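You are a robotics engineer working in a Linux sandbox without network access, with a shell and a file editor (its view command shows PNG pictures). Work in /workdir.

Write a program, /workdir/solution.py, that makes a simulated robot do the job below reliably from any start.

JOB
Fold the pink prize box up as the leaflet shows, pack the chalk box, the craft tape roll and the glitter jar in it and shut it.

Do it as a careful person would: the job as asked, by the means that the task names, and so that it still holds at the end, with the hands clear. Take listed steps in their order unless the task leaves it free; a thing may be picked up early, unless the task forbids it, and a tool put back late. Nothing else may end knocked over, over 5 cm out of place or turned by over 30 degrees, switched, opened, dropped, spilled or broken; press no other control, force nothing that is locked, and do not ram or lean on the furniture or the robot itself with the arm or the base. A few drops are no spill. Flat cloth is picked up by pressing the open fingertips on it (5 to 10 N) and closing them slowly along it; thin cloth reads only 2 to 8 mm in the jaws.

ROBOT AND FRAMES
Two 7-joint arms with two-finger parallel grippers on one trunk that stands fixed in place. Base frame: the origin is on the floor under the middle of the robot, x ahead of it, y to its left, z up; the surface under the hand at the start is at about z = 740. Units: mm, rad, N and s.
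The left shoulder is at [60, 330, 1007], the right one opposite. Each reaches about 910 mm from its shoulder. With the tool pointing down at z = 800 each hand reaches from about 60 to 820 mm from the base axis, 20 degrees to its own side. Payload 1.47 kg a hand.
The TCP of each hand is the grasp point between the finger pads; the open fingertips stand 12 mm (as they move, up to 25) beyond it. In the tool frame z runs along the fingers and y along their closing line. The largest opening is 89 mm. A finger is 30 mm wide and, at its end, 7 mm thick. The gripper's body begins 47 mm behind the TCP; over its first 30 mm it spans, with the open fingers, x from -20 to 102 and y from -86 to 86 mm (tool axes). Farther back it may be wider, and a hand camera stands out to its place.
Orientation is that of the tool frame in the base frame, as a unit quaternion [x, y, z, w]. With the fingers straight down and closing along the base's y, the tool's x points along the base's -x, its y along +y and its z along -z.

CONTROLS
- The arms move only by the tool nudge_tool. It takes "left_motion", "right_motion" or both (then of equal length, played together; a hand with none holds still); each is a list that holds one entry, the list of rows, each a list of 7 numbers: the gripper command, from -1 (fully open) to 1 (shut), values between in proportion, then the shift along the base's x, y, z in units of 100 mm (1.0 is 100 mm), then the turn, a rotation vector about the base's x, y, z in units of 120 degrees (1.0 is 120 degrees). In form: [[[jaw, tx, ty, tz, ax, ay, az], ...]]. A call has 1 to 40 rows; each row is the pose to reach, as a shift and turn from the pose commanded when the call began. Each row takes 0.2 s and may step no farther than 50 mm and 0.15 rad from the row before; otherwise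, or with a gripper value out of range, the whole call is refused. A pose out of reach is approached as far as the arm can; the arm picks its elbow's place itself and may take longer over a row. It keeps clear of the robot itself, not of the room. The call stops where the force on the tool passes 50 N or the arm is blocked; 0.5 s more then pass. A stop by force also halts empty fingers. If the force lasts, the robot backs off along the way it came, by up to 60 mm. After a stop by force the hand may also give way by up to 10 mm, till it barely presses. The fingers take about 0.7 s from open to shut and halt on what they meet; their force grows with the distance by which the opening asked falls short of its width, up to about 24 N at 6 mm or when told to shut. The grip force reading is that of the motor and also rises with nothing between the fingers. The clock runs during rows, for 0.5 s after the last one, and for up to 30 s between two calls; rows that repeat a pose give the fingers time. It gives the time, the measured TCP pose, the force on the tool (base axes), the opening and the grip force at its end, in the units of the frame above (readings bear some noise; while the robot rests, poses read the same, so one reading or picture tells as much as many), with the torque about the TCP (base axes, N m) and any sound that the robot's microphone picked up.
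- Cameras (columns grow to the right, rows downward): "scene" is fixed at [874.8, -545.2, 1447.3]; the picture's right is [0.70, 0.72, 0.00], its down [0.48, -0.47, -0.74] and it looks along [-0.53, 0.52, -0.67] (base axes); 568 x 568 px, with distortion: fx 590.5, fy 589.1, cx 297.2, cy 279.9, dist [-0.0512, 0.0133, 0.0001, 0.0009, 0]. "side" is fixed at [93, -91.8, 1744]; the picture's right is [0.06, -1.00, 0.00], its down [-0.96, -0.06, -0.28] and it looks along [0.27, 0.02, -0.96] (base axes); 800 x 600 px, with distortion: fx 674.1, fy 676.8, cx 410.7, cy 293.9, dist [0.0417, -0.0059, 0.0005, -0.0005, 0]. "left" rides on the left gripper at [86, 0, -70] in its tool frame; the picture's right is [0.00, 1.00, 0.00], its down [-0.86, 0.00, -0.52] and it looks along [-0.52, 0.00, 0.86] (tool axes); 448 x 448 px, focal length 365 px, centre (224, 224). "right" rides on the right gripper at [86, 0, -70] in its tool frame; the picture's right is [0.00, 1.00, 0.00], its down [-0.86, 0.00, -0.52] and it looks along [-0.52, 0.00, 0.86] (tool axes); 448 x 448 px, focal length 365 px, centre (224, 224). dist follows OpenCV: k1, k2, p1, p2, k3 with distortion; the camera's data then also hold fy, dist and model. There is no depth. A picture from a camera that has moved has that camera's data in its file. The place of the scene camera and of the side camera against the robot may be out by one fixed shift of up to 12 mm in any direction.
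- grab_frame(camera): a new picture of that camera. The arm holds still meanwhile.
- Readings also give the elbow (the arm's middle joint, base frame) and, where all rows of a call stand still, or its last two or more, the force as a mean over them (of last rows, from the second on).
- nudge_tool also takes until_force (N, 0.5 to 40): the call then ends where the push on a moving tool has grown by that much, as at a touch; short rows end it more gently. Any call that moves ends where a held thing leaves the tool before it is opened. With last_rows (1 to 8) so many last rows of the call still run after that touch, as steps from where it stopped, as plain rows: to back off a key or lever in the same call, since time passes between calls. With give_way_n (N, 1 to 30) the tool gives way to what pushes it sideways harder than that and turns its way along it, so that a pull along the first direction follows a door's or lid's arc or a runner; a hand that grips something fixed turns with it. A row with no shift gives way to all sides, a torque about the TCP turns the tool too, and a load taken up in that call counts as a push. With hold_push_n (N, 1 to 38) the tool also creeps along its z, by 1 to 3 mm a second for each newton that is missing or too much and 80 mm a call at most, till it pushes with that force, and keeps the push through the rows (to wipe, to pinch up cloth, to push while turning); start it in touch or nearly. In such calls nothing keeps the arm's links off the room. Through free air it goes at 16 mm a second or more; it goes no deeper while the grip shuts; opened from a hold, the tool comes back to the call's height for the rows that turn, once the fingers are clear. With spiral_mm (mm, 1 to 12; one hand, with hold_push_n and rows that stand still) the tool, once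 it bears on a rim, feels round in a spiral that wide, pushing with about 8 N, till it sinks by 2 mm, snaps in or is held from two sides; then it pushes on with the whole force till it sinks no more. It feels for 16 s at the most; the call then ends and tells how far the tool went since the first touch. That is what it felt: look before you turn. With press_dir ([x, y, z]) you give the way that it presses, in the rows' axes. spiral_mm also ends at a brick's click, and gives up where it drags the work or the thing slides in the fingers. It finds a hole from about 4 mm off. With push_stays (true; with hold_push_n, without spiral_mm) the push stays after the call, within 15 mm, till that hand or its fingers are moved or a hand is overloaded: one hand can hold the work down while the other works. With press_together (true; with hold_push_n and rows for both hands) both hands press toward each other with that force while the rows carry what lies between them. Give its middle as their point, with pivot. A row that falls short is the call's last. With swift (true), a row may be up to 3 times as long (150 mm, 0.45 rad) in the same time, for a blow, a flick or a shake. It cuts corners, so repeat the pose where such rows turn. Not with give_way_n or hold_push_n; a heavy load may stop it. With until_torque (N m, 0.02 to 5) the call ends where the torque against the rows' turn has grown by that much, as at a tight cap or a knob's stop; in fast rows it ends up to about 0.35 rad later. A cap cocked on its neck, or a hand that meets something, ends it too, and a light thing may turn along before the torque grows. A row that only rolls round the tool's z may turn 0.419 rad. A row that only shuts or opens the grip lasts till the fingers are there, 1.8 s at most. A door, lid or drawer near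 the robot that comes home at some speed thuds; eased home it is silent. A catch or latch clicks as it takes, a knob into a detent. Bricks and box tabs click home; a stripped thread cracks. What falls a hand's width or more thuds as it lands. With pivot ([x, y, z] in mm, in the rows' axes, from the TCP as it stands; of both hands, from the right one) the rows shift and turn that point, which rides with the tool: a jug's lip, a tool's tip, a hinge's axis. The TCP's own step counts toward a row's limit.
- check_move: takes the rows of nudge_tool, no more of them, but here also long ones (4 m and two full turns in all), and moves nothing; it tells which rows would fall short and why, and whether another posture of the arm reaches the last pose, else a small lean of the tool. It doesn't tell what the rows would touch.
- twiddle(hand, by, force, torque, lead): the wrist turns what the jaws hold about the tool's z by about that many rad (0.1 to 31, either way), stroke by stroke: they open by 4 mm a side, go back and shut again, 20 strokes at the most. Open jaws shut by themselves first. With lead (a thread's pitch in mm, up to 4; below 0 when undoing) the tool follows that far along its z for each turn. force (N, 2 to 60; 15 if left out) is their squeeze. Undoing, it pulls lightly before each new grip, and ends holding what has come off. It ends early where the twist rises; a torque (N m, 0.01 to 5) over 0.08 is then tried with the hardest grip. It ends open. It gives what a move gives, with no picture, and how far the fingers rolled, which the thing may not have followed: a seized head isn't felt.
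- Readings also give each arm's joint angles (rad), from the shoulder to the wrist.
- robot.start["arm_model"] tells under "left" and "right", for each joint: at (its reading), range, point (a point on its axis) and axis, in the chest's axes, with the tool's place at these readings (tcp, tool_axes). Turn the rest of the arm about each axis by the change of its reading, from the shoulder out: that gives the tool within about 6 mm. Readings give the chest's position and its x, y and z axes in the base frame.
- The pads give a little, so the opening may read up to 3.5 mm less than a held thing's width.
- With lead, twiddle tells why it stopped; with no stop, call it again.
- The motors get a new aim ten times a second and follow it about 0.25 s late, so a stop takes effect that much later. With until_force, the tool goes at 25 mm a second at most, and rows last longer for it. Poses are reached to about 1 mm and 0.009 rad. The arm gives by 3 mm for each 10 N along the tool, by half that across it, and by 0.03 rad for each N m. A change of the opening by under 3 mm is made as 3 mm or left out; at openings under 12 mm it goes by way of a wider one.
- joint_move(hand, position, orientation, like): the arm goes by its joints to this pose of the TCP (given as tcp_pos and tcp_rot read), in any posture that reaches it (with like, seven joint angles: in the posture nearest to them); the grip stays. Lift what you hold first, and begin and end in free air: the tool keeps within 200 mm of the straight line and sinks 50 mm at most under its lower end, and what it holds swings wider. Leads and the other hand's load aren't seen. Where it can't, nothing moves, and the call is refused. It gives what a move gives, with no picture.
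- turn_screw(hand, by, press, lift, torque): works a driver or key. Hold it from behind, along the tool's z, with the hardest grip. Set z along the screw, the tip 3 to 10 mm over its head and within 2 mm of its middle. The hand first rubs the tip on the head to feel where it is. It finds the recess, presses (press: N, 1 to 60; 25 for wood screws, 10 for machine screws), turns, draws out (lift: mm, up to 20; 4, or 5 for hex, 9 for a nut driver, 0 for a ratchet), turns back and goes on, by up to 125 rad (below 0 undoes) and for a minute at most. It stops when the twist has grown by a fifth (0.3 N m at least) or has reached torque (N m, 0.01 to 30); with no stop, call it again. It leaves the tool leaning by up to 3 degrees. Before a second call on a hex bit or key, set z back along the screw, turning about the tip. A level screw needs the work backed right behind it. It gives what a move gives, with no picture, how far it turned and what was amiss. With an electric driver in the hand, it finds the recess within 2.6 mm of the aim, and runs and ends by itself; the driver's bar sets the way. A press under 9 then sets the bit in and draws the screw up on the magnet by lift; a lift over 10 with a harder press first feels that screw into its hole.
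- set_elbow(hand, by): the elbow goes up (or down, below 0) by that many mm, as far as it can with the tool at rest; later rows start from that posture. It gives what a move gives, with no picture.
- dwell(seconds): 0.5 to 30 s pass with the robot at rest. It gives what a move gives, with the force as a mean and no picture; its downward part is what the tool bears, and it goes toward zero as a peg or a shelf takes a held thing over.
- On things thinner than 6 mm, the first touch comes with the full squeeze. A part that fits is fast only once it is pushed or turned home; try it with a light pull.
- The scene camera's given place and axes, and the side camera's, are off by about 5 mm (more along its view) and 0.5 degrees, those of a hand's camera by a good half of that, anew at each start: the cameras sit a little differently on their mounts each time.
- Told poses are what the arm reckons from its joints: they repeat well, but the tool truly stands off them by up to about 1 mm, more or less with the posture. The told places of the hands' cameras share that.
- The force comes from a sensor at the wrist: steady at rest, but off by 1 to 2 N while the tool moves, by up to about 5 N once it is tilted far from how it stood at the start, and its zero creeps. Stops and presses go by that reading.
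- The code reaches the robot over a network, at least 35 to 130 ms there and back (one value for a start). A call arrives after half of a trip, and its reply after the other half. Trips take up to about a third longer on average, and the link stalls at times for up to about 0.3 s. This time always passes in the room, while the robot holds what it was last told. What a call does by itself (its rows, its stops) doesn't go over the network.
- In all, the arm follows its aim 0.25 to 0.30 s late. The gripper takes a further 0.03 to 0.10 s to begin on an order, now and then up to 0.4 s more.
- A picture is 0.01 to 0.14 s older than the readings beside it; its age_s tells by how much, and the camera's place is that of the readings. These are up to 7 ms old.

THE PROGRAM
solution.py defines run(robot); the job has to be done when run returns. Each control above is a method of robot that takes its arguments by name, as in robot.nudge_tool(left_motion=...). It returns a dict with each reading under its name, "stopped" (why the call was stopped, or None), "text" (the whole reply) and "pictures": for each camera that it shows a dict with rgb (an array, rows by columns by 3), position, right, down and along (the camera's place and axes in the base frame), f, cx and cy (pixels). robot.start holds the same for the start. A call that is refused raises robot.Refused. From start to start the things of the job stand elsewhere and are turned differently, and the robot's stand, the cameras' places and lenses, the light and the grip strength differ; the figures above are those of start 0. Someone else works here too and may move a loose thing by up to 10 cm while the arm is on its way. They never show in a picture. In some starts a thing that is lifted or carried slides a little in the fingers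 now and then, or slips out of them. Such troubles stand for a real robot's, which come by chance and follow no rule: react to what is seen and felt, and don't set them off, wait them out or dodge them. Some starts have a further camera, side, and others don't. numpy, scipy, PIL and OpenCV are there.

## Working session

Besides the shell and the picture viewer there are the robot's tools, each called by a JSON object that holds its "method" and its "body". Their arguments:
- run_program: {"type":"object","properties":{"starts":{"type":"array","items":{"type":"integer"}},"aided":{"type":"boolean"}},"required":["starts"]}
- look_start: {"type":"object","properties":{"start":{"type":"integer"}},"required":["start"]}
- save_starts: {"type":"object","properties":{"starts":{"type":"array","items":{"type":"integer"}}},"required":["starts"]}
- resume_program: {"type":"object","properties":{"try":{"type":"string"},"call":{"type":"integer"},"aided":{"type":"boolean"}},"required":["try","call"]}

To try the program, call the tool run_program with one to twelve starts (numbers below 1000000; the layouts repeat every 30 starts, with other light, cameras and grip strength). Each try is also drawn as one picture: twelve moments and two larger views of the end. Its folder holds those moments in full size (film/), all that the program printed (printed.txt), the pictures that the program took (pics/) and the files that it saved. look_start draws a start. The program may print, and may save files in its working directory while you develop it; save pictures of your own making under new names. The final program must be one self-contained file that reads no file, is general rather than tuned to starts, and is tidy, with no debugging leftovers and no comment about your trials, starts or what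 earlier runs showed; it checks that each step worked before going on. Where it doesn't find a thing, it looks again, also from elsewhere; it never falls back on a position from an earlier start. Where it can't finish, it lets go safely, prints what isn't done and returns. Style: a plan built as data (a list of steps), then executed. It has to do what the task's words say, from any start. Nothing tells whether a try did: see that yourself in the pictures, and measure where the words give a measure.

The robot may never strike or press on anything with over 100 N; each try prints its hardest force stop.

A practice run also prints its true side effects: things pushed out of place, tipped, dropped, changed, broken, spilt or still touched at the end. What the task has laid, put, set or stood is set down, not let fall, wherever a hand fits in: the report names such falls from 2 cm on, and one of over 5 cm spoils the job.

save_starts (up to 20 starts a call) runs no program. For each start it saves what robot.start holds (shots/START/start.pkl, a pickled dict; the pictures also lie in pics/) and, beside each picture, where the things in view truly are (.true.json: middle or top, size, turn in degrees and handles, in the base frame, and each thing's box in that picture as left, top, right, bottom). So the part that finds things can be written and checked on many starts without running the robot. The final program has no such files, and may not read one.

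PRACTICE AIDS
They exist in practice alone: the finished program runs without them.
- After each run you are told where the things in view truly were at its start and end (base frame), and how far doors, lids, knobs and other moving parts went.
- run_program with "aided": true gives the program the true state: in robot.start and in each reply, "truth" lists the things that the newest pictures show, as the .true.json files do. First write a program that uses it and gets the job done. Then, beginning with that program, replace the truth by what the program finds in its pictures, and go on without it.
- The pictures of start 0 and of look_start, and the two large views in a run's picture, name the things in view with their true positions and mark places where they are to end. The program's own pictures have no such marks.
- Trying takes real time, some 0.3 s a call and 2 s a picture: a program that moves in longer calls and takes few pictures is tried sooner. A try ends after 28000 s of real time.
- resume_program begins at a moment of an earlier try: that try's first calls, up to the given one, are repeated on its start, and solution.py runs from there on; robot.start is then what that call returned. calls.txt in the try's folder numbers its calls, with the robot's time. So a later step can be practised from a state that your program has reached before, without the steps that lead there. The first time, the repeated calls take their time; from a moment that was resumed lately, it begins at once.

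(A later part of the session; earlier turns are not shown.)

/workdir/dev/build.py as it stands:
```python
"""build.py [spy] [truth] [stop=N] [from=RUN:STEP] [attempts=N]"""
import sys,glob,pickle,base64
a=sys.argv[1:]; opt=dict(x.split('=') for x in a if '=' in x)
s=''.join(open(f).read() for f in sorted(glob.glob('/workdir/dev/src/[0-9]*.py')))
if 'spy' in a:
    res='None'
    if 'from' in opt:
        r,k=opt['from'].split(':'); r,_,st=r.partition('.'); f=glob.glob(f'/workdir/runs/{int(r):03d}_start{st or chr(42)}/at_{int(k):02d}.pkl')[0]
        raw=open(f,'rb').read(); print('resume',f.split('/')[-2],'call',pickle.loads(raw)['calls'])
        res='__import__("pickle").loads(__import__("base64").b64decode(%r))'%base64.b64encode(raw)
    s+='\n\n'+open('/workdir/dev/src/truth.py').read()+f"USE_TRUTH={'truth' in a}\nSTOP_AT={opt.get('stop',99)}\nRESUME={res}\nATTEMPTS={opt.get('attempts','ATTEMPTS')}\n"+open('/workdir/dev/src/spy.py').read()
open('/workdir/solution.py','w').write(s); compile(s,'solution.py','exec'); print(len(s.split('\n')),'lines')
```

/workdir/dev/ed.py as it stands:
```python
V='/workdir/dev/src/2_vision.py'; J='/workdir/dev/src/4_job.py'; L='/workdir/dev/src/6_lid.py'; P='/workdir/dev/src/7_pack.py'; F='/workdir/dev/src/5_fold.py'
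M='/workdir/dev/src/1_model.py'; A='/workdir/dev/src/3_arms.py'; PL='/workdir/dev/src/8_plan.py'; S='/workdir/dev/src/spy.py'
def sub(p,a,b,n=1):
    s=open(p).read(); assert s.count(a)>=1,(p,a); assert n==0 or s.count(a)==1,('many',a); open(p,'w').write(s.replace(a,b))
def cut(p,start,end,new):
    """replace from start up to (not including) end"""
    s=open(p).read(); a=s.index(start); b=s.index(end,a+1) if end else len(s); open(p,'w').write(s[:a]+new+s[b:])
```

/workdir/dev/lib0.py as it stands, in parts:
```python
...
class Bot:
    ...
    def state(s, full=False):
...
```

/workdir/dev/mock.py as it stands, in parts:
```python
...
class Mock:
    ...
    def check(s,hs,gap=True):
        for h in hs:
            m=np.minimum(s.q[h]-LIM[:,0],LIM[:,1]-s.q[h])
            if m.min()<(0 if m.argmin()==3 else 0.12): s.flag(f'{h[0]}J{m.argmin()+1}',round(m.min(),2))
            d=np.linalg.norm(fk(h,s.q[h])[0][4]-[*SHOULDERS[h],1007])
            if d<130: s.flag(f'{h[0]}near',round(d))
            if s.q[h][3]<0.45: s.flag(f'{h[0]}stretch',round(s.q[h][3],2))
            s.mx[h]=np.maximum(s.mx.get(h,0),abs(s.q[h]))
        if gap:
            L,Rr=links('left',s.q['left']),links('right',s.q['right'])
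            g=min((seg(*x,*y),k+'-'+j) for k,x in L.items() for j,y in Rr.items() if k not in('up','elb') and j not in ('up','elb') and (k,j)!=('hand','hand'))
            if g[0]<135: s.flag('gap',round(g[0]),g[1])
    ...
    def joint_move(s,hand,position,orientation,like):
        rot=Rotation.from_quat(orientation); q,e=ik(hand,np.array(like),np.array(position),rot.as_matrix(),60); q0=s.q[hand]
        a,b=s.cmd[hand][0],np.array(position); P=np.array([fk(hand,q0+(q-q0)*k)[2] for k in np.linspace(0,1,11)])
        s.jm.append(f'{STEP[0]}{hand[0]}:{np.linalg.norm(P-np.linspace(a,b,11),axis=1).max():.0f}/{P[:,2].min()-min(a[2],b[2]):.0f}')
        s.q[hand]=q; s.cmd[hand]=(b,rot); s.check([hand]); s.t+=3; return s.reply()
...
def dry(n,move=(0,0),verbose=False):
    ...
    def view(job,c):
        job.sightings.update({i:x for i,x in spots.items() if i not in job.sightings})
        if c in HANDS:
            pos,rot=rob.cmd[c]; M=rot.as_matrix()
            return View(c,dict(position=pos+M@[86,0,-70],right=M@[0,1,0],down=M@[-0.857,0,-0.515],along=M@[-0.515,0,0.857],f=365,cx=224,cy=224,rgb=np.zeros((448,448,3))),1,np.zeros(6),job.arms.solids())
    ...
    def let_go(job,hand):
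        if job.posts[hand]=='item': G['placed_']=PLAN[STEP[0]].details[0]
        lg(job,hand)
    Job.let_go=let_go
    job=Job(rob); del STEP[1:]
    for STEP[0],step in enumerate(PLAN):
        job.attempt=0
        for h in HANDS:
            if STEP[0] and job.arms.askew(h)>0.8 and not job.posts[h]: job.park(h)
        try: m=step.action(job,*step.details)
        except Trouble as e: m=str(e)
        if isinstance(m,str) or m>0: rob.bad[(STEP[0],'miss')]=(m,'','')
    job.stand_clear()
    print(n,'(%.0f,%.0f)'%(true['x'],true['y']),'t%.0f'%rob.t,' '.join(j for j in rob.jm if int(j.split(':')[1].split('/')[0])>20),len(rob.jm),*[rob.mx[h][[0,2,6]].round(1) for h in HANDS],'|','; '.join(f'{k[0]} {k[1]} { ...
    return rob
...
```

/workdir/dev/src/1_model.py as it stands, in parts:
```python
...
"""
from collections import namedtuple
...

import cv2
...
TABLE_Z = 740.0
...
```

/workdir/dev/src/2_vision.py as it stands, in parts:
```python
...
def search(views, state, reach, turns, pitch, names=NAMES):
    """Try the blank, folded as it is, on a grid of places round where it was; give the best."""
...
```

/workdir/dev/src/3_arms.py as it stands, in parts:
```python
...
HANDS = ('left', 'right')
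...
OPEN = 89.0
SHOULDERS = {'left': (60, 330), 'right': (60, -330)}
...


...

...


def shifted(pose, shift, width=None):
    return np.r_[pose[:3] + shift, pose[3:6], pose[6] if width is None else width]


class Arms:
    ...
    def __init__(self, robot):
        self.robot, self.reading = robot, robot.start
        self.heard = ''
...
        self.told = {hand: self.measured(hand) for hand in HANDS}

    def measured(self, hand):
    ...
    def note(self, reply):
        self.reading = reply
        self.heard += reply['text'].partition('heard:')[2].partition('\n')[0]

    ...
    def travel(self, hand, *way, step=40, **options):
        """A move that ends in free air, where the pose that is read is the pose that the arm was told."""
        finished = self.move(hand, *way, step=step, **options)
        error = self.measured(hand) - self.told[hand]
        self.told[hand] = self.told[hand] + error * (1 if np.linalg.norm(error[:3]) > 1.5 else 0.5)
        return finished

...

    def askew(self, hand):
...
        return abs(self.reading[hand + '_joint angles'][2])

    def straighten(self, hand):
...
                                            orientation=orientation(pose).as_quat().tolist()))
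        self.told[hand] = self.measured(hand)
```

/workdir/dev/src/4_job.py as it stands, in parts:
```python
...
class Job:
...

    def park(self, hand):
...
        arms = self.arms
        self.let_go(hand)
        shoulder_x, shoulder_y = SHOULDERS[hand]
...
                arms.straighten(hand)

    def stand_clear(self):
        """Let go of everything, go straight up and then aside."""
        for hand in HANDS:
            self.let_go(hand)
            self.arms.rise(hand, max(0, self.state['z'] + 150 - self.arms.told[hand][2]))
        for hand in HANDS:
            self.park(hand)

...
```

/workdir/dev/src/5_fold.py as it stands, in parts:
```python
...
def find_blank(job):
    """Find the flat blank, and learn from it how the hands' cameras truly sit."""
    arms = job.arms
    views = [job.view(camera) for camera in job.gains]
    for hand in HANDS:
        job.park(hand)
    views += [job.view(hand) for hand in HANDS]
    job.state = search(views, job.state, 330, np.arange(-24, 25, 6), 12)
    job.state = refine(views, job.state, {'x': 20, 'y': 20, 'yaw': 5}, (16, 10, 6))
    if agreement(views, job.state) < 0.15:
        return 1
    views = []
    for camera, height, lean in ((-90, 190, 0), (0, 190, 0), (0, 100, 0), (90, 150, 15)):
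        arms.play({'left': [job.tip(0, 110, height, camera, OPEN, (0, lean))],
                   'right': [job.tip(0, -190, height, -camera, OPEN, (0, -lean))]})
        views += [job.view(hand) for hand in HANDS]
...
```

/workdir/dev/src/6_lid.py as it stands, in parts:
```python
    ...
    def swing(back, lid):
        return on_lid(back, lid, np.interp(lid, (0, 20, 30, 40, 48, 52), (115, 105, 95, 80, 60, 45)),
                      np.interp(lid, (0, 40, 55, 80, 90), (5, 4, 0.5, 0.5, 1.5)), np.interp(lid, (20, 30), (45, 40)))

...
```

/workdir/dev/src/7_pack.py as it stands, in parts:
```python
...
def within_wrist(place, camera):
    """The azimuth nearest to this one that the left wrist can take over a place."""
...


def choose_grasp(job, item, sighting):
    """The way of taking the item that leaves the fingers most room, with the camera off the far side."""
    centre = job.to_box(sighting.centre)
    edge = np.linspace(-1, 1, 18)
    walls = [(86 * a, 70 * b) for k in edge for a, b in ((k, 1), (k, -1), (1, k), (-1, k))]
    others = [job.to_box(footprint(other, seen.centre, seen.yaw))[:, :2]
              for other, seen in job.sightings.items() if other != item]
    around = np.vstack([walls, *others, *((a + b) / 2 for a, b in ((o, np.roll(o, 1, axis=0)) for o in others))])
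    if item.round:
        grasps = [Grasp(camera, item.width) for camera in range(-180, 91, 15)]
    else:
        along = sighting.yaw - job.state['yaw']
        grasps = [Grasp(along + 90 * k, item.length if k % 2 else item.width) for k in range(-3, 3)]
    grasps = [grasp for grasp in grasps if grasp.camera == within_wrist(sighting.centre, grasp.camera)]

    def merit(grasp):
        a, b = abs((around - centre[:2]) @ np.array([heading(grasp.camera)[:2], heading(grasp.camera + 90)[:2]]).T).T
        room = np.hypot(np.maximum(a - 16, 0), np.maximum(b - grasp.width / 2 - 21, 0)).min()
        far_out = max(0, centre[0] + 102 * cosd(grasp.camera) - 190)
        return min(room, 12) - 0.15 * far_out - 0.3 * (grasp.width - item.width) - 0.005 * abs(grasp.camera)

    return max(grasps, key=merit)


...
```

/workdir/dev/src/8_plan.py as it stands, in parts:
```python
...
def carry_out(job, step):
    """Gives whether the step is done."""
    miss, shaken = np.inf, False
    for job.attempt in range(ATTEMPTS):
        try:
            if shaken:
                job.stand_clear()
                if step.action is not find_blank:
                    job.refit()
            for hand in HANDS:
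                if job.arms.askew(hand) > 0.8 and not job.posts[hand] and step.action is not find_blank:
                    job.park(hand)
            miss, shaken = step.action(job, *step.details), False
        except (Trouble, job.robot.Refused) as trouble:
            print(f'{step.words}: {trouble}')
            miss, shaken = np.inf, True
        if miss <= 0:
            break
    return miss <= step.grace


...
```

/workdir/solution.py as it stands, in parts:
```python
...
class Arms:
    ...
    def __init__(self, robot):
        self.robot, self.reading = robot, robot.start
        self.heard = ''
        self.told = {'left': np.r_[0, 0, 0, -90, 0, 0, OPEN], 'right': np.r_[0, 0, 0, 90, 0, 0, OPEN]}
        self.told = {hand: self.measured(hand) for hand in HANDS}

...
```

```bash
cd /workdir/dev; python3 - <<'E'
from ed import *
cut(A,"    def swing(self, hand, pose):",None,'''    def askew(self, hand):
        """How far the upper arm has twisted, in rad; it drifts as the arm works."""
        return abs(self.reading[hand + '_joint angles'][2])

    def straighten(self, hand):
        """Go back, bit by bit and with the hand in place, to the posture with the elbow straight up."""
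        pose, now = self.told[hand], np.array(self.reading[hand + '_joint angles'])
        aim = bearing(hand, pose)
        upright = np.radians([MIRROR[hand] * aim, 0, 0, 118, 0, 66, MIRROR[hand] * (aim - pose[3])])
        stages = int(np.ceil(self.askew(hand) / 0.7))
        for k in range(stages):
            like = now + (upright - now) * (k + 1) / stages
            self.note(self.robot.joint_move(hand=hand, position=pose[:3].tolist(), like=like.tolist(),
                                            orientation=orientation(pose).as_quat().tolist()))
        self.told[hand] = self.measured(hand)


''')
sub(A,"SHOULDERS = {'left': (60, 330), 'right': (60, -330)}\n","SHOULDERS = {'left': (60, 330), 'right': (60, -330)}\nMIRROR = {'left': -1, 'right': 1}\n")
sub(A,"def shifted(pose",'''def bearing(hand, place):
    """The azimuth of a place as seen from the shoulder."""
    x, y = place[:2] - np.array(SHOULDERS[hand])
    return np.degrees(np.arctan2(y, x))


def shifted(pose''')
sub(A,"""        self.told = {'left': np.r_[0, 0, 0, -90, 0, 0, OPEN], 'right': np.r_[0, 0, 0, 90, 0, 0, OPEN]}
""","""        rolls = {hand: np.degrees(self.reading[hand + '_joint angles'][6]) for hand in HANDS}
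        self.told = {hand: np.r_[0, 0, 0, -MIRROR[hand] * rolls[hand], 0, 0, OPEN] for hand in HANDS}
""")
cut(J,"    def park(self, hand):","    def stand_clear",'''    def park(self, hand):
        """Go aside to where the upper arm stands upright, so that it can be untwisted while the hand stays put."""
        arms = self.arms
        self.let_go(hand)
        shoulder_x, shoulder_y = SHOULDERS[hand]
        y = self.state['y'] - 45 - 310 * MIRROR[hand]
        x = shoulder_x + np.sqrt(max(300 ** 2, 460 ** 2 - (y - shoulder_y) ** 2))
        clear = shifted(arms.told[hand], (0, 0, max(0, self.state['z'] + 150 - arms.told[hand][2])))
        arms.travel(hand, clear, np.r_[x, y, TABLE_Z + 250, 0, 0, 0, 50])
        if arms.askew(hand) > 0.3:
            with suppress(self.robot.Refused):
                arms.straighten(hand)

''')
sub(M,"from collections import namedtuple\n","from collections import namedtuple\nfrom contextlib import suppress\n")
cut(F,"    for hand, sign in zip(HANDS, (1, -1)):\n        arms.swing","    job.state = search(views, job.state, 330",'''    views = [job.view(camera) for camera in job.gains]
    for hand in HANDS:
        job.park(hand)
    views += [job.view(hand) for hand in HANDS]
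''')
sub(PL,"job.arms.askew(hand) and not job.posts[hand] and step.action is not find_blank:","job.arms.askew(hand) > 0.8 and not job.posts[hand] and step.action is not find_blank:")
cut(P,"    x, y = place[:2] - SHOULDERS['left']","\n\ndef choose_grasp","    return np.clip(camera, bearing('left', place) - 145, bearing('left', place) + 145)\n")
m='/workdir/dev/mock.py'
sub(m,"job.arms.askew(h) and","job.arms.askew(h)>0.8 and")
sub(m,"' '.join(rob.jm),","' '.join(j for j in rob.jm if int(j.split(':')[1].split('/')[0])>20),len(rob.jm),")
sub(m,"if m.min()<0.12:","if m.min()<(0 if m.argmin()==3 else 0.12):")
sub(m,"if d<150:","if d<130:")
E
python3 mock.py | cut -c1-160
```

```text
0 (402,-148) t626  7 [1.9 1.3 2.7] [1.6 1.2 2.4] | 11 rJ4 -0.01 
1 (523,-214) t618  6 [1.3 0.9 2.6] [1.4 0.9 2.4] | 
2 (396,-124) t615 6r:37/-37 5 [1.6 1.1 2.7] [2.  1.9 2.7] | 11 rJ4 -0.03 ; 11 rnear 127 
3 (410,-143) t614  6 [1.4 0.9 2.7] [1.4 1.1 2.4] | 
4 (447,-219) t617  5 [1.6 1.  2.5] [1.3 1.3 2.7] | 
5 (490,-159) t618  5 [1.6 1.1 2.7] [1.4 0.9 2.4] | 
6 (410,-93) t626  8 [1.8 1.2 2.6] [0.9 1.1 2.6] | 
7 (460,-93) t624  8 [1.7 1.4 2.5] [1.4 0.9 2.7] | 
8 (403,-157) t622  6 [1.8 1.3 2.6] [1.3 1.3 2.4] | 11 rJ4 -0.0 
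9 (439,-172) t617  7 [1.5 1.2 2.6] [1.5 1.1 2.5] | 
10 (468,-257) t612  5 [1.3 0.8 2.5] [1.3 1.1 2.7] | 
11 (395,-231) t629 18l:24/-23 8 [2.1 1.8 2.7] [1.2 1.3 2.7] | 11 rJ4 -0.02 ; 11 rnear 128 
12 (444,-216) t618 6r:31/-30 7 [1.8 1.3 2.5] [2.3 2.  2.8] | 
13 (452,-142) t627 6r:33/-33 18l:21/-21 8 [2.1 1.9 2.5] [2.1 1.9 2.5] | 
14 (445,-125) t619 6r:30/-30 7 [1.5 1.  2.7] [2.1 1.9 2.5] | 
15 (404,-141) t626 0r:21/-21 18l:24/-23 8 [2.1 1.8 2.7] [1.9 1.9 2.4] | 
16 (410,-143) t615  6 [1.8 1.3 2.7] [1.4 1.1 2.4] | 
17 (399,-143) t619  7 [1.6 1.1 2.7] [1.6 1.1 2.5] | 11 rJ4 -0.02 ; 11 rnear 130 
18 (391,-80) t616 18l:23/-23 7 [3.3 2.3 2.6] [0.8 1.1 2.7] | 11 rJ4 -0.05 ; 11 rnear 121 ; 17 lJ1 -0.22 ; 18 lJ1 -0.11 
19 (410,-143) t620  6 [1.6 1.  2.7] [1.4 1.1 2.4] | 
20 (398,-139) t619  6 [1.6 1.  2.7] [1.4 1.2 2.4] | 11 rJ4 -0.02 ; 11 rnear 129 
21 (460,-143) t621 6r:27/-23 8 [1.3 0.7 2.6] [1.9 1.9 2.5] | 
22 (460,-143) t619 6r:27/-24 7 [1.7 1.2 2.7] [1.9 1.9 2.4] | 
23 (401,-213) t629 6r:51/-50 18l:21/-21 9 [2.2 1.8 2.7] [2.1 2.  2.5] | 11 rJ4 -0.01 
24 (460,-143) t619  6 [2.  1.5 2.7] [1.5 1.4 2.4] | 
25 (446,-175) t619 6r:31/-31 8 [1.4 0.9 2.7] [2.2 1.9 2.6] | 
26 (390,-72) t633 7l:28/-24 18l:24/-24 10 [3.  2.3 2.8] [0.7 1.5 2.7] | 11 rJ4 -0.03 ; 11 rnear 124 ; 18 lJ1 0.05 
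27 (450,-97) t623  9 [1.5 1.1 2.5] [1.7 1.1 2.6] | 
28 (417,-77) t622  7 [1.7 1.3 2.8] [1.1 1.2 2.8] | 
29 (405,-141) t615  6 [1.5 0.9 2.7] [1.4 1.1 2.4] | 
```

```bash
cd /workdir; python3 dev/build.py spy attempts=3
```

```text
1565 lines
```

{"method": "run_program", "body": {"starts": [18,10,9,11,15,5], "aided": true}}

```text
start 18: the program ran to its end; ended at 750 s after 385 calls; force stops 0; side effects: none; picture: runs/037_start18/film.png
truly, at the start (base frame, mm): pink prize box middle [391.0, -80.0, 749.0], turned 179.0 degrees; chalk box middle [485.0, 241.0, 758.0], turned 56.0 degrees; pink prize box inside top [391.0, -81.0, 751.0], turned 179.0 degrees; craft tape roll middle [256.0, 92.0, 758.0], turned 66.0 degrees; glitter jar middle [336.0, 148.0, 760.0], turned -19.0 degrees; pink prize box left side middle [502.0, -81.0, 749.0], turned to 0.0 degrees (shut 90.0, open 0.0); pink prize box left back ear middle [501.0, -176.0, 749.0], turned to 0.0 degrees (shut 90.0, open 0.0); pink prize box back wall middle [390.0, -175.0, 749.0], turned to -0.0 degrees (shut 90.0, open 0.0); project board middle [391.0, -91.0, 744.0], turned -91.0 degrees; pink prize box front wall middle [392.0, 16.0, 749.0], turned to -0.0 degrees (shut 90.0, open 0.0); pink prize box left front ear middle [503.0, 17.0, 749.0], turned to -0.0 degrees (shut 90.0, open 0.0); pink prize box left lid wing middle [490.0, -270.0, 749.0], turned to 0.0 degrees (shut 90.0, open 0.0); pink prize box lid middle [389.0, -266.0, 749.0], turned to 0.0 degrees (shut 90.0, open 0.0); pink prize box right side middle [281.0, -78.0, 749.0], turned to 0.0 degrees (shut 90.0, open 0.0); pink prize box wall top middle [393.0, 44.0, 749.0], turned to -0.0 degrees (shut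 90.0, open 0.0); pink prize box right back ear middle [280.0, -174.0, 749.0], turned to 0.0 degrees (shut 90.0, open 0.0)
truly, at the end (base frame, mm): pink prize box middle [430.0, -81.0, 749.0], turned -179.0 degrees; chalk box middle [431.0, -82.0, 761.0], turned 91.0 degrees; pink prize box inside top [430.0, -83.0, 751.0], turned -179.0 degrees; craft tape roll middle [383.0, -83.0, 761.0], turned 66.0 degrees; glitter jar middle [479.0, -81.0, 763.0], turned -22.0 degrees; pink prize box wall top middle [428.0, -12.0, 798.0], turned to 88.5 degrees (shut 90.0, open 0.0); pink prize box left front ear middle [486.0, -12.0, 774.0], turned to 89.6 degrees (shut 90.0, open 0.0); pink prize box front wall middle [428.0, -9.0, 774.0], turned to 89.4 degrees (shut 90.0, open 0.0); pink prize box inner wall middle [429.0, -16.0, 774.0], turned to 90.7 degrees (shut 90.0, open 0.0); pink prize box lid flap middle [429.0, -20.0, 772.0], turned to 86.2 degrees (shut 90.0, open 0.0); pink prize box right front ear middle [371.0, -13.0, 773.0], turned to 89.6 degrees (shut 90.0, open 0.0); pink prize box lid middle [430.0, -87.0, 795.0], turned to 93.7 degrees (shut 90.0, open 0.0); pink prize box left side middle [516.0, -80.0, 774.0], turned to 89.5 degrees (shut 90.0, open 0.0); pink prize box left lid wing middle [511.0, -83.0, 776.0], turned to 93.1 degrees (shut 90.0, open 0.0); pink prize box left back ear middle [490.0, -148.0, 774.0], turned to 89.5 degrees (shut 90.0, open 0.0); pink prize box back wall middle [431.0, -153.0, 774.0], turned to 88.8 degrees (shut 90.0, open 0.0)
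truly, parts that move: pink prize box left side turns from 90 (shut) to 0 (open) degrees: 0 at the start, 0 to 146.6 on the way, 89.5 at the end; pink prize box left back ear turns from 90 (shut) to 0 (open) degrees: 0 at the start, -27.9 to 149 on the way, 89.5 at the end; pink prize box back wall turns from 90 (shut) to 0 (open) degrees: -0 at the start, -0.2 to 90.5 on the way, 88.8 at the end; pink prize box front wall turns from 90 (shut) to 0 (open) degrees: -0 at the start, -0.1 to 90.6 on the way, 89.4 at the end; pink prize box left front ear turns from 90 (shut) to 0 (open) degrees: -0 at the start, -27.9 to 149.9 on the way, 89.6 at the end; pink prize box left lid wing turns from 90 (shut) to 0 (open) degrees: 0 at the start, 0 to 156.1 on the way, 93.1 at the end; pink prize box lid turns from 90 (shut) to 0 (open) degrees: 0 at the start, -3.3 to 93.7 on the way, 93.7 at the end; pink prize box right side turns from 90 (shut) to 0 (open) degrees: 0 at the start, 0 to 146.5 on the way, 90.1 at the end
The box is packed and shut.

start 10: the program ran to its end; ended at 775 s after 395 calls; force stops 0; side effects: none; picture: runs/037_start10/film.png
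truly, at the start (base frame, mm): pink prize box middle [468.0, -257.0, 749.0], turned 176.0 degrees; chalk box middle [307.0, -60.0, 758.0], turned -148.0 degrees; pink prize box inside top [468.0, -259.0, 751.0], turned 176.0 degrees; craft tape roll middle [534.0, 40.0, 758.0], turned -40.0 degrees; glitter jar middle [323.0, 34.0, 760.0], turned -166.0 degrees; pink prize box back wall middle [462.0, -353.0, 749.0], turned to -0.0 degrees (shut 90.0, open 0.0); pink prize box right back ear middle [352.0, -345.0, 749.0], turned to 0.0 degrees (shut 90.0, open 0.0); project board middle [460.0, -255.0, 744.0], turned -90.0 degrees; pink prize box right side middle [358.0, -250.0, 749.0], turned to 0.0 degrees (shut 90.0, open 0.0); pink prize box lid middle [456.0, -443.0, 749.0], turned to 0.0 degrees (shut 90.0, open 0.0); pink prize box right lid wing middle [356.0, -439.0, 749.0], turned to 0.0 degrees (shut 90.0, open 0.0); pink prize box left back ear middle [572.0, -359.0, 749.0], turned to 0.0 degrees (shut 90.0, open 0.0); pink prize box left side middle [579.0, -264.0, 749.0], turned to 0.0 degrees (shut 90.0, open 0.0); pink prize box front wall middle [475.0, -162.0, 749.0], turned to -0.0 degrees (shut 90.0, open 0.0); pink prize box right front ear middle [364.0, -153.0, 749.0], turned to -0.0 degrees (shut 90.0, open 0.0); pink prize box left lid wing middle [556.0, -453.0, 749.0], turned to 0.0 degrees (shut 90.0, open 0.0)
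truly, at the end (base frame, mm): pink prize box middle [469.0, -90.0, 749.0], turned 177.0 degrees; pink prize box inside top [469.0, -92.0, 751.0], turned 177.0 degrees; craft tape roll middle [423.0, -91.0, 761.0], turned -40.0 degrees; pink prize box wall top middle [473.0, -21.0, 798.0], turned to 87.5 degrees (shut 90.0, open 0.0); pink prize box front wall middle [473.0, -18.0, 774.0], turned to 89.4 degrees (shut 90.0, open 0.0); pink prize box inner wall middle [472.0, -25.0, 774.0], turned to 91.7 degrees (shut 90.0, open 0.0); pink prize box left front ear middle [530.0, -25.0, 774.0], turned to 89.6 degrees (shut 90.0, open 0.0); pink prize box lid flap middle [472.0, -29.0, 771.0], turned to 86.6 degrees (shut 90.0, open 0.0); pink prize box right front ear middle [415.0, -19.0, 774.0], turned to 89.6 degrees (shut 90.0, open 0.0); project board middle [463.0, -257.0, 744.0], turned -90.0 degrees; pink prize box lid middle [469.0, -95.0, 794.0], turned to 93.4 degrees (shut 90.0, open 0.0); pink prize box left side middle [556.0, -94.0, 774.0], turned to 89.5 degrees (shut 90.0, open 0.0); pink prize box left lid wing middle [551.0, -98.0, 776.0], turned to 90.9 degrees (shut 90.0, open 0.0); pink prize box right lid wing middle [387.0, -89.0, 776.0], turned to 89.9 degrees (shut 90.0, open 0.0); pink prize box right side middle [383.0, -86.0, 774.0], turned to 89.6 degrees (shut 90.0, open 0.0); pink prize box left back ear middle [525.0, -161.0, 774.0], turned to 89.5 degrees (shut 90.0, open 0.0)
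truly, parts that move: pink prize box back wall turns from 90 (shut) to 0 (open) degrees: -0 at the start, -1.2 to 90.5 on the way, 89.4 at the end; pink prize box right back ear turns from 90 (shut) to 0 (open) degrees: 0 at the start, -26.6 to 150.9 on the way, 89.8 at the end; pink prize box right side turns from 90 (shut) to 0 (open) degrees: 0 at the start, 0 to 145.6 on the way, 89.6 at the end; pink prize box lid turns from 90 (shut) to 0 (open) degrees: 0 at the start, -3.1 to 93.4 on the way, 93.4 at the end; pink prize box right lid wing turns from 90 (shut) to 0 (open) degrees: 0 at the start, 0 to 151.5 on the way, 89.9 at the end; pink prize box left back ear turns from 90 (shut) to 0 (open) degrees: 0 at the start, -27.9 to 149.3 on the way, 89.5 at the end; pink prize box left side turns from 90 (shut) to 0 (open) degrees: 0 at the start, 0 to 146.6 on the way, 89.5 at the end; pink prize box front wall turns from 90 (shut) to 0 (open) degrees: -0 at the start, -0.2 to 90.6 on the way, 89.4 at the end
The box is packed and shut.

start 9: the program ran to its end; ended at 905 s after 440 calls; force stops 0; side effects: none; picture: runs/037_start9/film.png
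truly, at the start (base frame, mm): pink prize box middle [439.0, -172.0, 749.0], turned 179.0 degrees; chalk box middle [515.0, 191.0, 758.0], turned -95.0 degrees; pink prize box inside top [439.0, -174.0, 751.0], turned 179.0 degrees; craft tape roll middle [399.0, 220.0, 758.0], turned 90.0 degrees; glitter jar middle [327.0, 74.0, 760.0], turned 84.0 degrees; project board middle [456.0, -138.0, 744.0], turned -90.0 degrees; pink prize box front wall middle [440.0, -76.0, 749.0], turned to -0.0 degrees (shut 90.0, open 0.0); pink prize box wall top middle [440.0, -49.0, 749.0], turned to -0.0 degrees (shut 90.0, open 0.0); pink prize box right side middle [329.0, -171.0, 749.0], turned to 0.0 degrees (shut 90.0, open 0.0); pink prize box left side middle [550.0, -173.0, 749.0], turned to 0.0 degrees (shut 90.0, open 0.0); pink prize box back wall middle [438.0, -268.0, 749.0], turned to -0.0 degrees (shut 90.0, open 0.0); pink prize box inner wall middle [441.0, -22.0, 749.0], turned to 0.0 degrees (shut 90.0, open 0.0); pink prize box right front ear middle [330.0, -73.0, 749.0], turned to -0.0 degrees (shut 90.0, open 0.0); pink prize box left front ear middle [551.0, -75.0, 749.0], turned to -0.0 degrees (shut 90.0, open 0.0); pink prize box right back ear middle [328.0, -266.0, 749.0], turned to 0.0 degrees (shut 90.0, open 0.0); pink prize box left back ear middle [549.0, -268.0, 749.0], turned to 0.0 degrees (shut 90.0, open 0.0)
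truly, at the end (base frame, mm): pink prize box middle [455.0, -93.0, 749.0], turned 180.0 degrees; chalk box middle [456.0, -95.0, 761.0], turned -90.0 degrees; pink prize box inside top [455.0, -95.0, 751.0], turned 180.0 degrees; craft tape roll middle [408.0, -94.0, 761.0], turned 90.0 degrees; glitter jar middle [504.0, -95.0, 763.0], turned 84.0 degrees; pink prize box wall top middle [455.0, -25.0, 798.0], turned to 87.6 degrees (shut 90.0, open 0.0); pink prize box front wall middle [455.0, -21.0, 774.0], turned to 89.4 degrees (shut 90.0, open 0.0); pink prize box left front ear middle [512.0, -25.0, 774.0], turned to 89.6 degrees (shut 90.0, open 0.0); pink prize box inner wall middle [455.0, -29.0, 774.0], turned to 91.5 degrees (shut 90.0, open 0.0); pink prize box right front ear middle [398.0, -25.0, 774.0], turned to 89.6 degrees (shut 90.0, open 0.0); pink prize box lid middle [454.0, -178.0, 852.0], turned to 52.4 degrees (shut 90.0, open 0.0); pink prize box lid flap middle [454.0, -145.0, 926.0], turned to 45.7 degrees (shut 90.0, open 0.0); pink prize box left lid wing middle [536.0, -160.0, 850.0], turned to 89.7 degrees (shut 90.0, open 0.0); pink prize box left side middle [541.0, -94.0, 774.0], turned to 89.5 degrees (shut 90.0, open 0.0); pink prize box right lid wing middle [372.0, -160.0, 850.0], turned to 89.9 degrees (shut 90.0, open 0.0); pink prize box back wall middle [454.0, -180.0, 768.0], turned to 51.8 degrees (shut 90.0, open 0.0)
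truly, parts that move: pink prize box front wall turns from 90 (shut) to 0 (open) degrees: -0 at the start, -0 to 90.6 on the way, 89.4 at the end; pink prize box wall top turns from 90 (shut) to 0 (open) degrees: -0 at the start, -0 to 97.5 on the way, 87.6 at the end; pink prize box right side turns from 90 (shut) to 0 (open) degrees: 0 at the start, 0 to 147.7 on the way, 89.7 at the end; pink prize box left side turns from 90 (shut) to 0 (open) degrees: 0 at the start, 0 to 145.5 on the way, 89.5 at the end; pink prize box back wall turns from 90 (shut) to 0 (open) degrees: -0 at the start, -0.1 to 90.5 on the way, 51.8 at the end; pink prize box inner wall turns from 90 (shut) to 0 (open) degrees: 0 at the start, 0 to 108.3 on the way, 91.5 at the end; pink prize box right front ear turns from 90 (shut) to 0 (open) degrees: -0 at the start, -32.6 to 146.6 on the way, 89.6 at the end; pink prize box left front ear turns from 90 (shut) to 0 (open) degrees: -0 at the start, -26.1 to 149.5 on the way, 89.6 at the end
Not done: shut the lid

start 11: the program ran to its end; ended at 779 s after 401 calls; force stops 0; side effects: none; picture: runs/037_start11/film.png
truly, at the start (base frame, mm): pink prize box middle [395.0, -231.0, 749.0], turned 179.0 degrees; chalk box middle [323.0, 91.0, 758.0], turned -79.0 degrees; pink prize box inside top [395.0, -233.0, 751.0], turned 179.0 degrees; craft tape roll middle [262.0, -48.0, 758.0], turned -149.0 degrees; glitter jar middle [554.0, 63.0, 760.0], turned -156.0 degrees; pink prize box left back ear middle [503.0, -328.0, 749.0], turned to 0.0 degrees (shut 90.0, open 0.0); pink prize box left side middle [505.0, -233.0, 749.0], turned to 0.0 degrees (shut 90.0, open 0.0); pink prize box back wall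 middle [393.0, -327.0, 749.0], turned to -0.0 degrees (shut 90.0, open 0.0); project board middle [394.0, -243.0, 744.0], turned -91.0 degrees; pink prize box left lid wing middle [491.0, -422.0, 749.0], turned to 0.0 degrees (shut 90.0, open 0.0); pink prize box lid middle [391.0, -417.0, 749.0], turned to 0.0 degrees (shut 90.0, open 0.0); pink prize box left front ear middle [507.0, -136.0, 749.0], turned to -0.0 degrees (shut 90.0, open 0.0); pink prize box front wall middle [396.0, -135.0, 749.0], turned to -0.0 degrees (shut 90.0, open 0.0); pink prize box right back ear middle [282.0, -324.0, 749.0], turned to 0.0 degrees (shut 90.0, open 0.0); pink prize box right side middle [284.0, -229.0, 749.0], turned to 0.0 degrees (shut 90.0, open 0.0); pink prize box wall top middle [397.0, -108.0, 749.0], turned to -0.0 degrees (shut 90.0, open 0.0)
truly, at the end (base frame, mm): pink prize box middle [439.0, -91.0, 749.0], turned 178.0 degrees; chalk box middle [439.0, -93.0, 761.0], turned -92.0 degrees; pink prize box inside top [439.0, -93.0, 751.0], turned 178.0 degrees; craft tape roll middle [392.0, -93.0, 761.0], turned -148.0 degrees; glitter jar middle [488.0, -96.0, 763.0], turned -111.0 degrees; pink prize box wall top middle [441.0, -22.0, 798.0], turned to 87.9 degrees (shut 90.0, open 0.0); pink prize box left front ear middle [498.0, -24.0, 774.0], turned to 89.6 degrees (shut 90.0, open 0.0); pink prize box front wall middle [441.0, -19.0, 774.0], turned to 89.4 degrees (shut 90.0, open 0.0); pink prize box inner wall middle [441.0, -26.0, 774.0], turned to 91.2 degrees (shut 90.0, open 0.0); pink prize box lid flap middle [441.0, -31.0, 771.0], turned to 84.4 degrees (shut 90.0, open 0.0); project board middle [397.0, -245.0, 744.0], turned -91.0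 degrees; pink prize box lid middle [439.0, -98.0, 794.0], turned to 95.3 degrees (shut 90.0, open 0.0); pink prize box left side middle [526.0, -93.0, 774.0], turned to 89.7 degrees (shut 90.0, open 0.0); pink prize box left lid wing middle [521.0, -98.0, 776.0], turned to 90.2 degrees (shut 90.0, open 0.0); pink prize box left back ear middle [497.0, -161.0, 774.0], turned to 89.5 degrees (shut 90.0, open 0.0); pink prize box back wall middle [437.0, -164.0, 774.0], turned to 87.5 degrees (shut 90.0, open 0.0)
truly, parts that move: pink prize box left back ear turns from 90 (shut) to 0 (open) degrees: 0 at the start, -26.7 to 147.9 on the way, 89.5 at the end; pink prize box left side turns from 90 (shut) to 0 (open) degrees: 0 at the start, 0 to 145.7 on the way, 89.7 at the end; pink prize box back wall turns from 90 (shut) to 0 (open) degrees: -0 at the start, -1.3 to 90.5 on the way, 87.5 at the end; pink prize box left lid wing turns from 90 (shut) to 0 (open) degrees: 0 at the start, 0 to 154.3 on the way, 90.2 at the end; pink prize box lid turns from 90 (shut) to 0 (open) degrees: 0 at the start, -3.2 to 95.3 on the way, 95.3 at the end; pink prize box left front ear turns from 90 (shut) to 0 (open) degrees: -0 at the start, -26.7 to 149.2 on the way, 89.6 at the end; pink prize box front wall turns from 90 (shut) to 0 (open) degrees: -0 at the start, -0.1 to 90.6 on the way, 89.4 at the end; pink prize box right back ear turns from 90 (shut) to 0 (open) degrees: 0 at the start, -26.5 to 149.7 on the way, 89.4 at the end
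The box is packed and shut.

start 15: the program ran to its end; ended at 819 s after 423 calls; force stops 0; side effects: none; picture: runs/037_start15/film.png
truly, at the start (base frame, mm): pink prize box middle [404.0, -141.0, 749.0], turned -180.0 degrees; chalk box middle [376.0, 191.0, 758.0], turned -45.0 degrees; pink prize box inside top [404.0, -143.0, 751.0], turned -180.0 degrees; craft tape roll middle [513.0, 60.0, 758.0], turned -50.0 degrees; glitter jar middle [264.0, 39.0, 760.0], turned -16.0 degrees; pink prize box left back ear middle [515.0, -236.0, 749.0], turned to 0.0 degrees (shut 90.0, open 0.0); prize box leaflet middle [743.0, -130.0, 873.0], turned -87.0 degrees; pink prize box left side middle [515.0, -140.0, 749.0], turned to 0.0 degrees (shut 90.0, open 0.0); pink prize box left lid wing middle [506.0, -330.0, 749.0], turned to 0.0 degrees (shut 90.0, open 0.0); pink prize box back wall middle [405.0, -237.0, 749.0], turned to -0.0 degrees (shut 90.0, open 0.0); project board middle [404.0, -153.0, 744.0], turned -90.0 degrees; pink prize box left front ear middle [514.0, -43.0, 749.0], turned to -0.0 degrees (shut 90.0, open 0.0); pink prize box lid middle [405.0, -328.0, 749.0], turned to 0.0 degrees (shut 90.0, open 0.0); pink prize box inner wall middle [403.0, 9.0, 749.0], turned to 0.0 degrees (shut 90.0, open 0.0); pink prize box front wall middle [403.0, -46.0, 749.0], turned to -0.0 degrees (shut 90.0, open 0.0); pink prize box lid flap middle [406.0, -414.0, 749.0], turned to 0.0 degrees (shut 90.0, open 0.0)
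truly, at the end (base frame, mm): pink prize box middle [446.0, -90.0, 749.0], turned -178.0 degrees; chalk box middle [448.0, -91.0, 761.0], turned -88.0 degrees; pink prize box inside top [446.0, -91.0, 751.0], turned -178.0 degrees; craft tape roll middle [401.0, -93.0, 761.0], turned -49.0 degrees; glitter jar middle [496.0, -90.0, 763.0], turned -7.0 degrees; pink prize box wall top middle [444.0, -21.0, 798.0], turned to 85.6 degrees (shut 90.0, open 0.0); pink prize box left front ear middle [501.0, -19.0, 774.0], turned to 89.6 degrees (shut 90.0, open 0.0); pink prize box front wall middle [444.0, -18.0, 774.0], turned to 89.4 degrees (shut 90.0, open 0.0); pink prize box inner wall middle [444.0, -25.0, 774.0], turned to 93.5 degrees (shut 90.0, open 0.0); pink prize box lid flap middle [444.0, -29.0, 771.0], turned to 86.7 degrees (shut 90.0, open 0.0); pink prize box right front ear middle [387.0, -23.0, 774.0], turned to 89.6 degrees (shut 90.0, open 0.0); pink prize box lid middle [446.0, -95.0, 794.0], turned to 93.4 degrees (shut 90.0, open 0.0); pink prize box left side middle [533.0, -87.0, 774.0], turned to 89.5 degrees (shut 90.0, open 0.0); pink prize box left lid wing middle [528.0, -90.0, 776.0], turned to 91.3 degrees (shut 90.0, open 0.0); pink prize box left back ear middle [508.0, -156.0, 774.0], turned to 89.5 degrees (shut 90.0, open 0.0); pink prize box back wall middle [449.0, -161.0, 774.0], turned to 89.5 degrees (shut 90.0, open 0.0)
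truly, parts that move: pink prize box left back ear turns from 90 (shut) to 0 (open) degrees: 0 at the start, -23.9 to 148.4 on the way, 89.5 at the end; pink prize box left side turns from 90 (shut) to 0 (open) degrees: 0 at the start, 0 to 144.7 on the way, 89.5 at the end; pink prize box left lid wing turns from 90 (shut) to 0 (open) degrees: 0 at the start, 0 to 153.3 on the way, 91.3 at the end; pink prize box back wall turns from 90 (shut) to 0 (open) degrees: -0 at the start, -0.3 to 90.5 on the way, 89.5 at the end; pink prize box left front ear turns from 90 (shut) to 0 (open) degrees: -0 at the start, -23.9 to 148.5 on the way, 89.6 at the end; pink prize box lid turns from 90 (shut) to 0 (open) degrees: 0 at the start, -3 to 93.4 on the way, 93.4 at the end; pink prize box inner wall turns from 90 (shut) to 0 (open) degrees: 0 at the start, 0 to 109.9 on the way, 93.5 at the end; pink prize box front wall turns from 90 (shut) to 0 (open) degrees: -0 at the start, -0.1 to 90.6 on the way, 89.4 at the end
The box is packed and shut.

start 5: the program ran to its end; ended at 800 s after 400 calls; force stops 0; side effects: none; picture: runs/037_start5/film.png
truly, at the start (base frame, mm): pink prize box middle [490.0, -159.0, 749.0], turned -180.0 degrees; chalk box middle [511.0, 147.0, 758.0], turned 178.0 degrees; pink prize box inside top [490.0, -160.0, 751.0], turned -180.0 degrees; craft tape roll middle [622.0, 100.0, 758.0], turned -104.0 degrees; glitter jar middle [345.0, 89.0, 760.0], turned -145.0 degrees; pink prize box right back ear middle [380.0, -254.0, 749.0], turned to 0.0 degrees (shut 90.0, open 0.0); pink prize box right side middle [379.0, -159.0, 749.0], turned to 0.0 degrees (shut 90.0, open 0.0); pink prize box back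 wall middle [490.0, -255.0, 749.0], turned to -0.0 degrees (shut 90.0, open 0.0); project board middle [490.0, -170.0, 744.0], turned -90.0 degrees; pink prize box right lid wing middle [390.0, -348.0, 749.0], turned to 0.0 degrees (shut 90.0, open 0.0); pink prize box lid middle [490.0, -345.0, 749.0], turned to 0.0 degrees (shut 90.0, open 0.0); pink prize box right front ear middle [380.0, -61.0, 749.0], turned to -0.0 degrees (shut 90.0, open 0.0); pink prize box front wall middle [490.0, -63.0, 749.0], turned to -0.0 degrees (shut 90.0, open 0.0); pink prize box left back ear middle [601.0, -254.0, 749.0], turned to 0.0 degrees (shut 90.0, open 0.0); pink prize box wall top middle [490.0, -36.0, 749.0], turned to -0.0 degrees (shut 90.0, open 0.0); pink prize box left side middle [601.0, -159.0, 749.0], turned to 0.0 degrees (shut 90.0, open 0.0)
truly, at the end (base frame, mm): pink prize box middle [480.0, -92.0, 749.0], turned -178.0 degrees; chalk box middle [480.0, -96.0, 761.0], turned 92.0 degrees; pink prize box inside top [480.0, -94.0, 751.0], turned -178.0 degrees; craft tape roll middle [434.0, -96.0, 761.0], turned -29.0 degrees; glitter jar middle [530.0, -94.0, 763.0], turned -146.0 degrees; pink prize box wall top middle [478.0, -24.0, 798.0], turned to 86.5 degrees (shut 90.0, open 0.0); pink prize box front wall middle [478.0, -20.0, 774.0], turned to 89.4 degrees (shut 90.0, open 0.0); pink prize box left front ear middle [535.0, -22.0, 774.0], turned to 89.6 degrees (shut 90.0, open 0.0); pink prize box inner wall middle [478.0, -28.0, 774.0], turned to 92.7 degrees (shut 90.0, open 0.0); pink prize box lid flap middle [478.0, -32.0, 771.0], turned to 84.3 degrees (shut 90.0, open 0.0); pink prize box right front ear middle [421.0, -26.0, 774.0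], turned to 89.6 degrees (shut 90.0, open 0.0); pink prize box lid middle [480.0, -99.0, 794.0], turned to 95.3 degrees (shut 90.0, open 0.0); pink prize box left side middle [567.0, -90.0, 774.0], turned to 89.7 degrees (shut 90.0, open 0.0); pink prize box left lid wing middle [563.0, -95.0, 776.0], turned to 88.7 degrees (shut 90.0, open 0.0); pink prize box right side middle [394.0, -95.0, 774.0], turned to 89.9 degrees (shut 90.0, open 0.0); pink prize box right lid wing middle [398.0, -100.0, 776.0], turned to 88.0 degrees (shut 90.0, open 0.0)
truly, parts that move: pink prize box right back ear turns from 90 (shut) to 0 (open) degrees: 0 at the start, -27.1 to 148.9 on the way, 89.4 at the end; pink prize box right side turns from 90 (shut) to 0 (open) degrees: 0 at the start, 0 to 145.8 on the way, 89.9 at the end; pink prize box back wall turns from 90 (shut) to 0 (open) degrees: -0 at the start, -0.2 to 90.5 on the way, 87.5 at the end; pink prize box right lid wing turns from 90 (shut) to 0 (open) degrees: 0 at the start, 0 to 151.3 on the way, 88 at the end; pink prize box lid turns from 90 (shut) to 0 (open) degrees: 0 at the start, -2.8 to 95.3 on the way, 95.3 at the end; pink prize box right front ear turns from 90 (shut) to 0 (open) degrees: -0 at the start, -27.2 to 149.5 on the way, 89.6 at the end; pink prize box front wall turns from 90 (shut) to 0 (open) degrees: -0 at the start, -0 to 90.7 on the way, 89.4 at the end; pink prize box left back ear turns from 90 (shut) to 0 (open) degrees: 0 at the start, -23.1 to 148.3 on the way, 89.5 at the end
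The box is packed and shut.
```

```bash
cd /workdir/dev; cp -r src /workdir/dev/src_037; python3 sm.py 37 | sed 's/| \([0-9]*\)@[0-9]* /|\1 /g' | cut -c1-1300
```

```text
##### 037_start10
0.0@0 m-0.3 |1 minf 
1.1@37 [#64 -1.1,0.2,-0.3 a0.99 fN=0/-12] m-2.0 |2 [#76 -0.3,0.3,-0.2 a0.92 SF=17/23] [#90 -0.4,0.1,-0.2 a0.95 fF=0/-13] m-1.9 |3 m-2.5 |4 m-4.6 |5 m-1.6 |6 m-3.7 
7.0@152 m-16.2 |8 m0.0 |9 m0.0 |10 m-15.7 
11.0@221 m-1.9 |12 [#265 0.5,-1.7,-0.1 a0.91 wF=17/24] m-2.7 |13 m-6.7 |14 [#307 0.3,-2.6,-0.1 a0.89 ] m-5.0 
15.0@313 m-8.7 |16 m-7.5 |17 m-7.4 |18 [#390 0.2,-2.1,-0.1 a0.83 lid=88/93 flap=80/87] m-4.6 <!! The box is packed and shut.> <END  395 calls 59 pics> t 705
##### 037_start11
0.0@0 m-0.2 |1 minf 
1.1@38 [#63 0.5,-0.7,-0.5 a0.95 fN=0/-12] m-2.0 |2 [#75 1.4,0.1,-0.5 a0.94 SF=17/23] [#89 1.2,-0.2,-0.6 a0.93 fF=0/-12] m-1.6 |3 m-1.6 |4 m-4.3 |5 m-2.9 |6 m-3.2 
7.0@151 m-16.8 |8 m0.0 |9 m0.0 |10 m-15.6 
11.0@222 [#240 1.5,-2.7,-0.4 a0.96 ] m-2.7 |12 [#256 2.9,-1.5,-0.6 a0.96 ] [#266 2.1,-1.9,-0.5 a0.94 wF=17/24] [#280 2.6,-1.6,-0.5 a0.95 ] m-2.5 |13 m-6.1 |14 m-5.0 
15.0@316 m-8.0 |16 m-6.9 |17 m-6.8 |18 [#395 2.6,-1.6,-0.1 a0.86 lid=89/95] m-4.0 <!! The box is packed and shut.> <END  401 calls 59 pics> t 705
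##### 037_start15
0.0@0 [#27 0.3,0.5,-0.1 a0.59 ] m-0.1 |1 minf 
1.1@40 minf 
1.2@49 [#76 0.5,-1.0,-0.4 a0.98 fN=0/-13] m-2.9 |2 [#88 1.1,-0.3,-0.4 a0.95 SF=17/22] [#101 0.7,-0.3,-0.3 a0.95 fF=0/-10] m-0.3 |3 m-2.0 |4 m-3.4 |5 m-2.2 |6 m-2.8 
7.0@167 m-15.4 |8 m0.0 |9 [#213 -0.2,-0.1,-0.2 a0.68 ] m0.0 |10 [#235 0.6,-0.0,-0.1 a0.91 B=41/90] m-16.0 
11.0@235 [#253 1.0,-2.6,-0.3 a0.95 ] [#267 1.6,-2.6,-0.4 a0.94 ] m-3.4 |12 [#279 1.7,-1.4,-0.2 a0.91 wF=17/26] m-2.6 |13 [#303 1.7,-0.1,-0.4 a0.9 flap=17/22] m-5.3 |14 m-5.0 
15.0@328 m-7.2 |16 m-7.6 |17 minf 
17.1@375 m-7.6 |18 [#416 -0.4,-0.2,0.1 a0.77 lid=87/93 flap=80/87] m-4.3 <!! The box is packed and shut.> <END  423 calls 62 pics> t 747
##### 037_start18
0.0@0 m-0.3 |1 [#57 0.5,-0.5,-0.1 a0.99 fN=0/-13] m-1.6 |2 [#69 1.0,0.0,0.0 a0.96 SF=17/24] [#83 0.8,0.2,-0.0 a0.97 fF=0/-13] m-1.2 |3 m-2.9 |4 m-3.7 |5 m-3.1 |6 m-3.6 
7.0@144 m-15.3 |8 m0.0 |9 m0.0 |10 [#209 0.2,0.4,0.1 a0.97 B=41/90] m-16.0 
11.0@209 m-4.0 |12 [#253 1.4,-1.8,0.0 a0.9 wF=17/24] m-4.4 |13 m-5.9 |14 m-5.0 
15.0@301 m-8.0 |16 m-7.3 |17 m-8.2 |18 [#381 3.0,0.4,0.4 a0.85 lid=87/94 flap=80/86] m-3.6 <!! The box is packed and shut.> <END  385 calls 57 pics> t 681
##### 037_start5
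0.0@0 m-0.2 |1 minf 
1.1@38 [#65 0.3,-0.9,-0.1 a1.0 fN=0/-13] m-1.9 |2 [#77 1.0,-0.6,0.1 a0.97 SF=17/25] [#91 1.0,-0.4,-0.1 a0.99 fF=0/-10] m-0.3 |3 m-2.3 |4 m-3.8 |5 m-2.8 |6 m-4.0 
7.0@153 m-16.9 |8 m0.0 |9 m0.0 |10 [#221 1.3,-2.1,0.1 a0.95 B=42/90] m-16.7 
11.0@221 [#229 0.3,-2.7,-0.1 a0.88 ] m-0.9 |12 [#265 0.7,-2.6,0.1 a0.89 wF=17/26] m-1.7 |13 [#291 0.7,-0.6,-0.1 a0.92 flap=17/22] m-2.9 |14 [#310 1.6,-2.8,-0.3 a0.9 ] m-5.0 
15.0@316 m-7.6 |16 m-6.4 |17 m-7.1 |18 m-6.2 <!! The box is packed and shut.> <END  400 calls 59 pics> t 726
##### 037_start9
0.0@0 m-0.2 |1 [#59 0.7,-1.4,-0.3 a0.98 fN=0/-16] m-4.2 |2 [#71 1.3,-0.4,-0.2 a0.96 SF=17/25] [#85 1.2,-0.9,-0.3 a0.98 fF=0/-12] m-0.7 |3 m-2.0 |4 m-4.3 |5 m-2.8 |6 m-1.5 
7.0@147 [#168 1.1,-0.1,-0.3 a0.85 fN=92/87] m-15.4 |8 m0.0 |9 m0.0 |10 [#215 1.3,0.3,0.1 a0.95 B=41/90] m-15.8 
11.0@215 [#223 1.3,-2.8,-0.3 a0.96 ] [#233 1.8,-3.1,-0.4 a0.94 ] [#247 2.3,-2.9,-0.4 a0.93 ] m-4.3 |12 [#249 2.7,-2.3,-0.3 a0.97 ] [#259 2.7,-2.2,-0.4 a0.91 wF=17/27] [#271 2.9,-1.9,-0.4 a0.97 ] m-1.9 |13 m-3.3 |14 m-5.0 
15.0@308 m-7.4 |16 m-8.4 |17 m-8.4 |18 [#386 1.5,-0.2,-0.1 a0.82 B=40/71 lid=56/42 flap=80/58] m77.7 
18.1@389 [#391 1.1,-0.0,-0.2 a0.83 B=40/50 lid=32/42 flap=80/58] [#413 1.7,0.1,-0.3 a0.79 B=50/70 flap=80/46] m67.7 
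18.2@413 [#415 0.9,-0.1,-0.3 a0.85 B=49/70 lid=47/52 flap=79/46] [#436 1.8,-0.0,-0.2 a0.76 B=50/71 flap=80/46] m67.6 <!! Not done: shut the lid> <END  440 calls 62 pics> t 836
```

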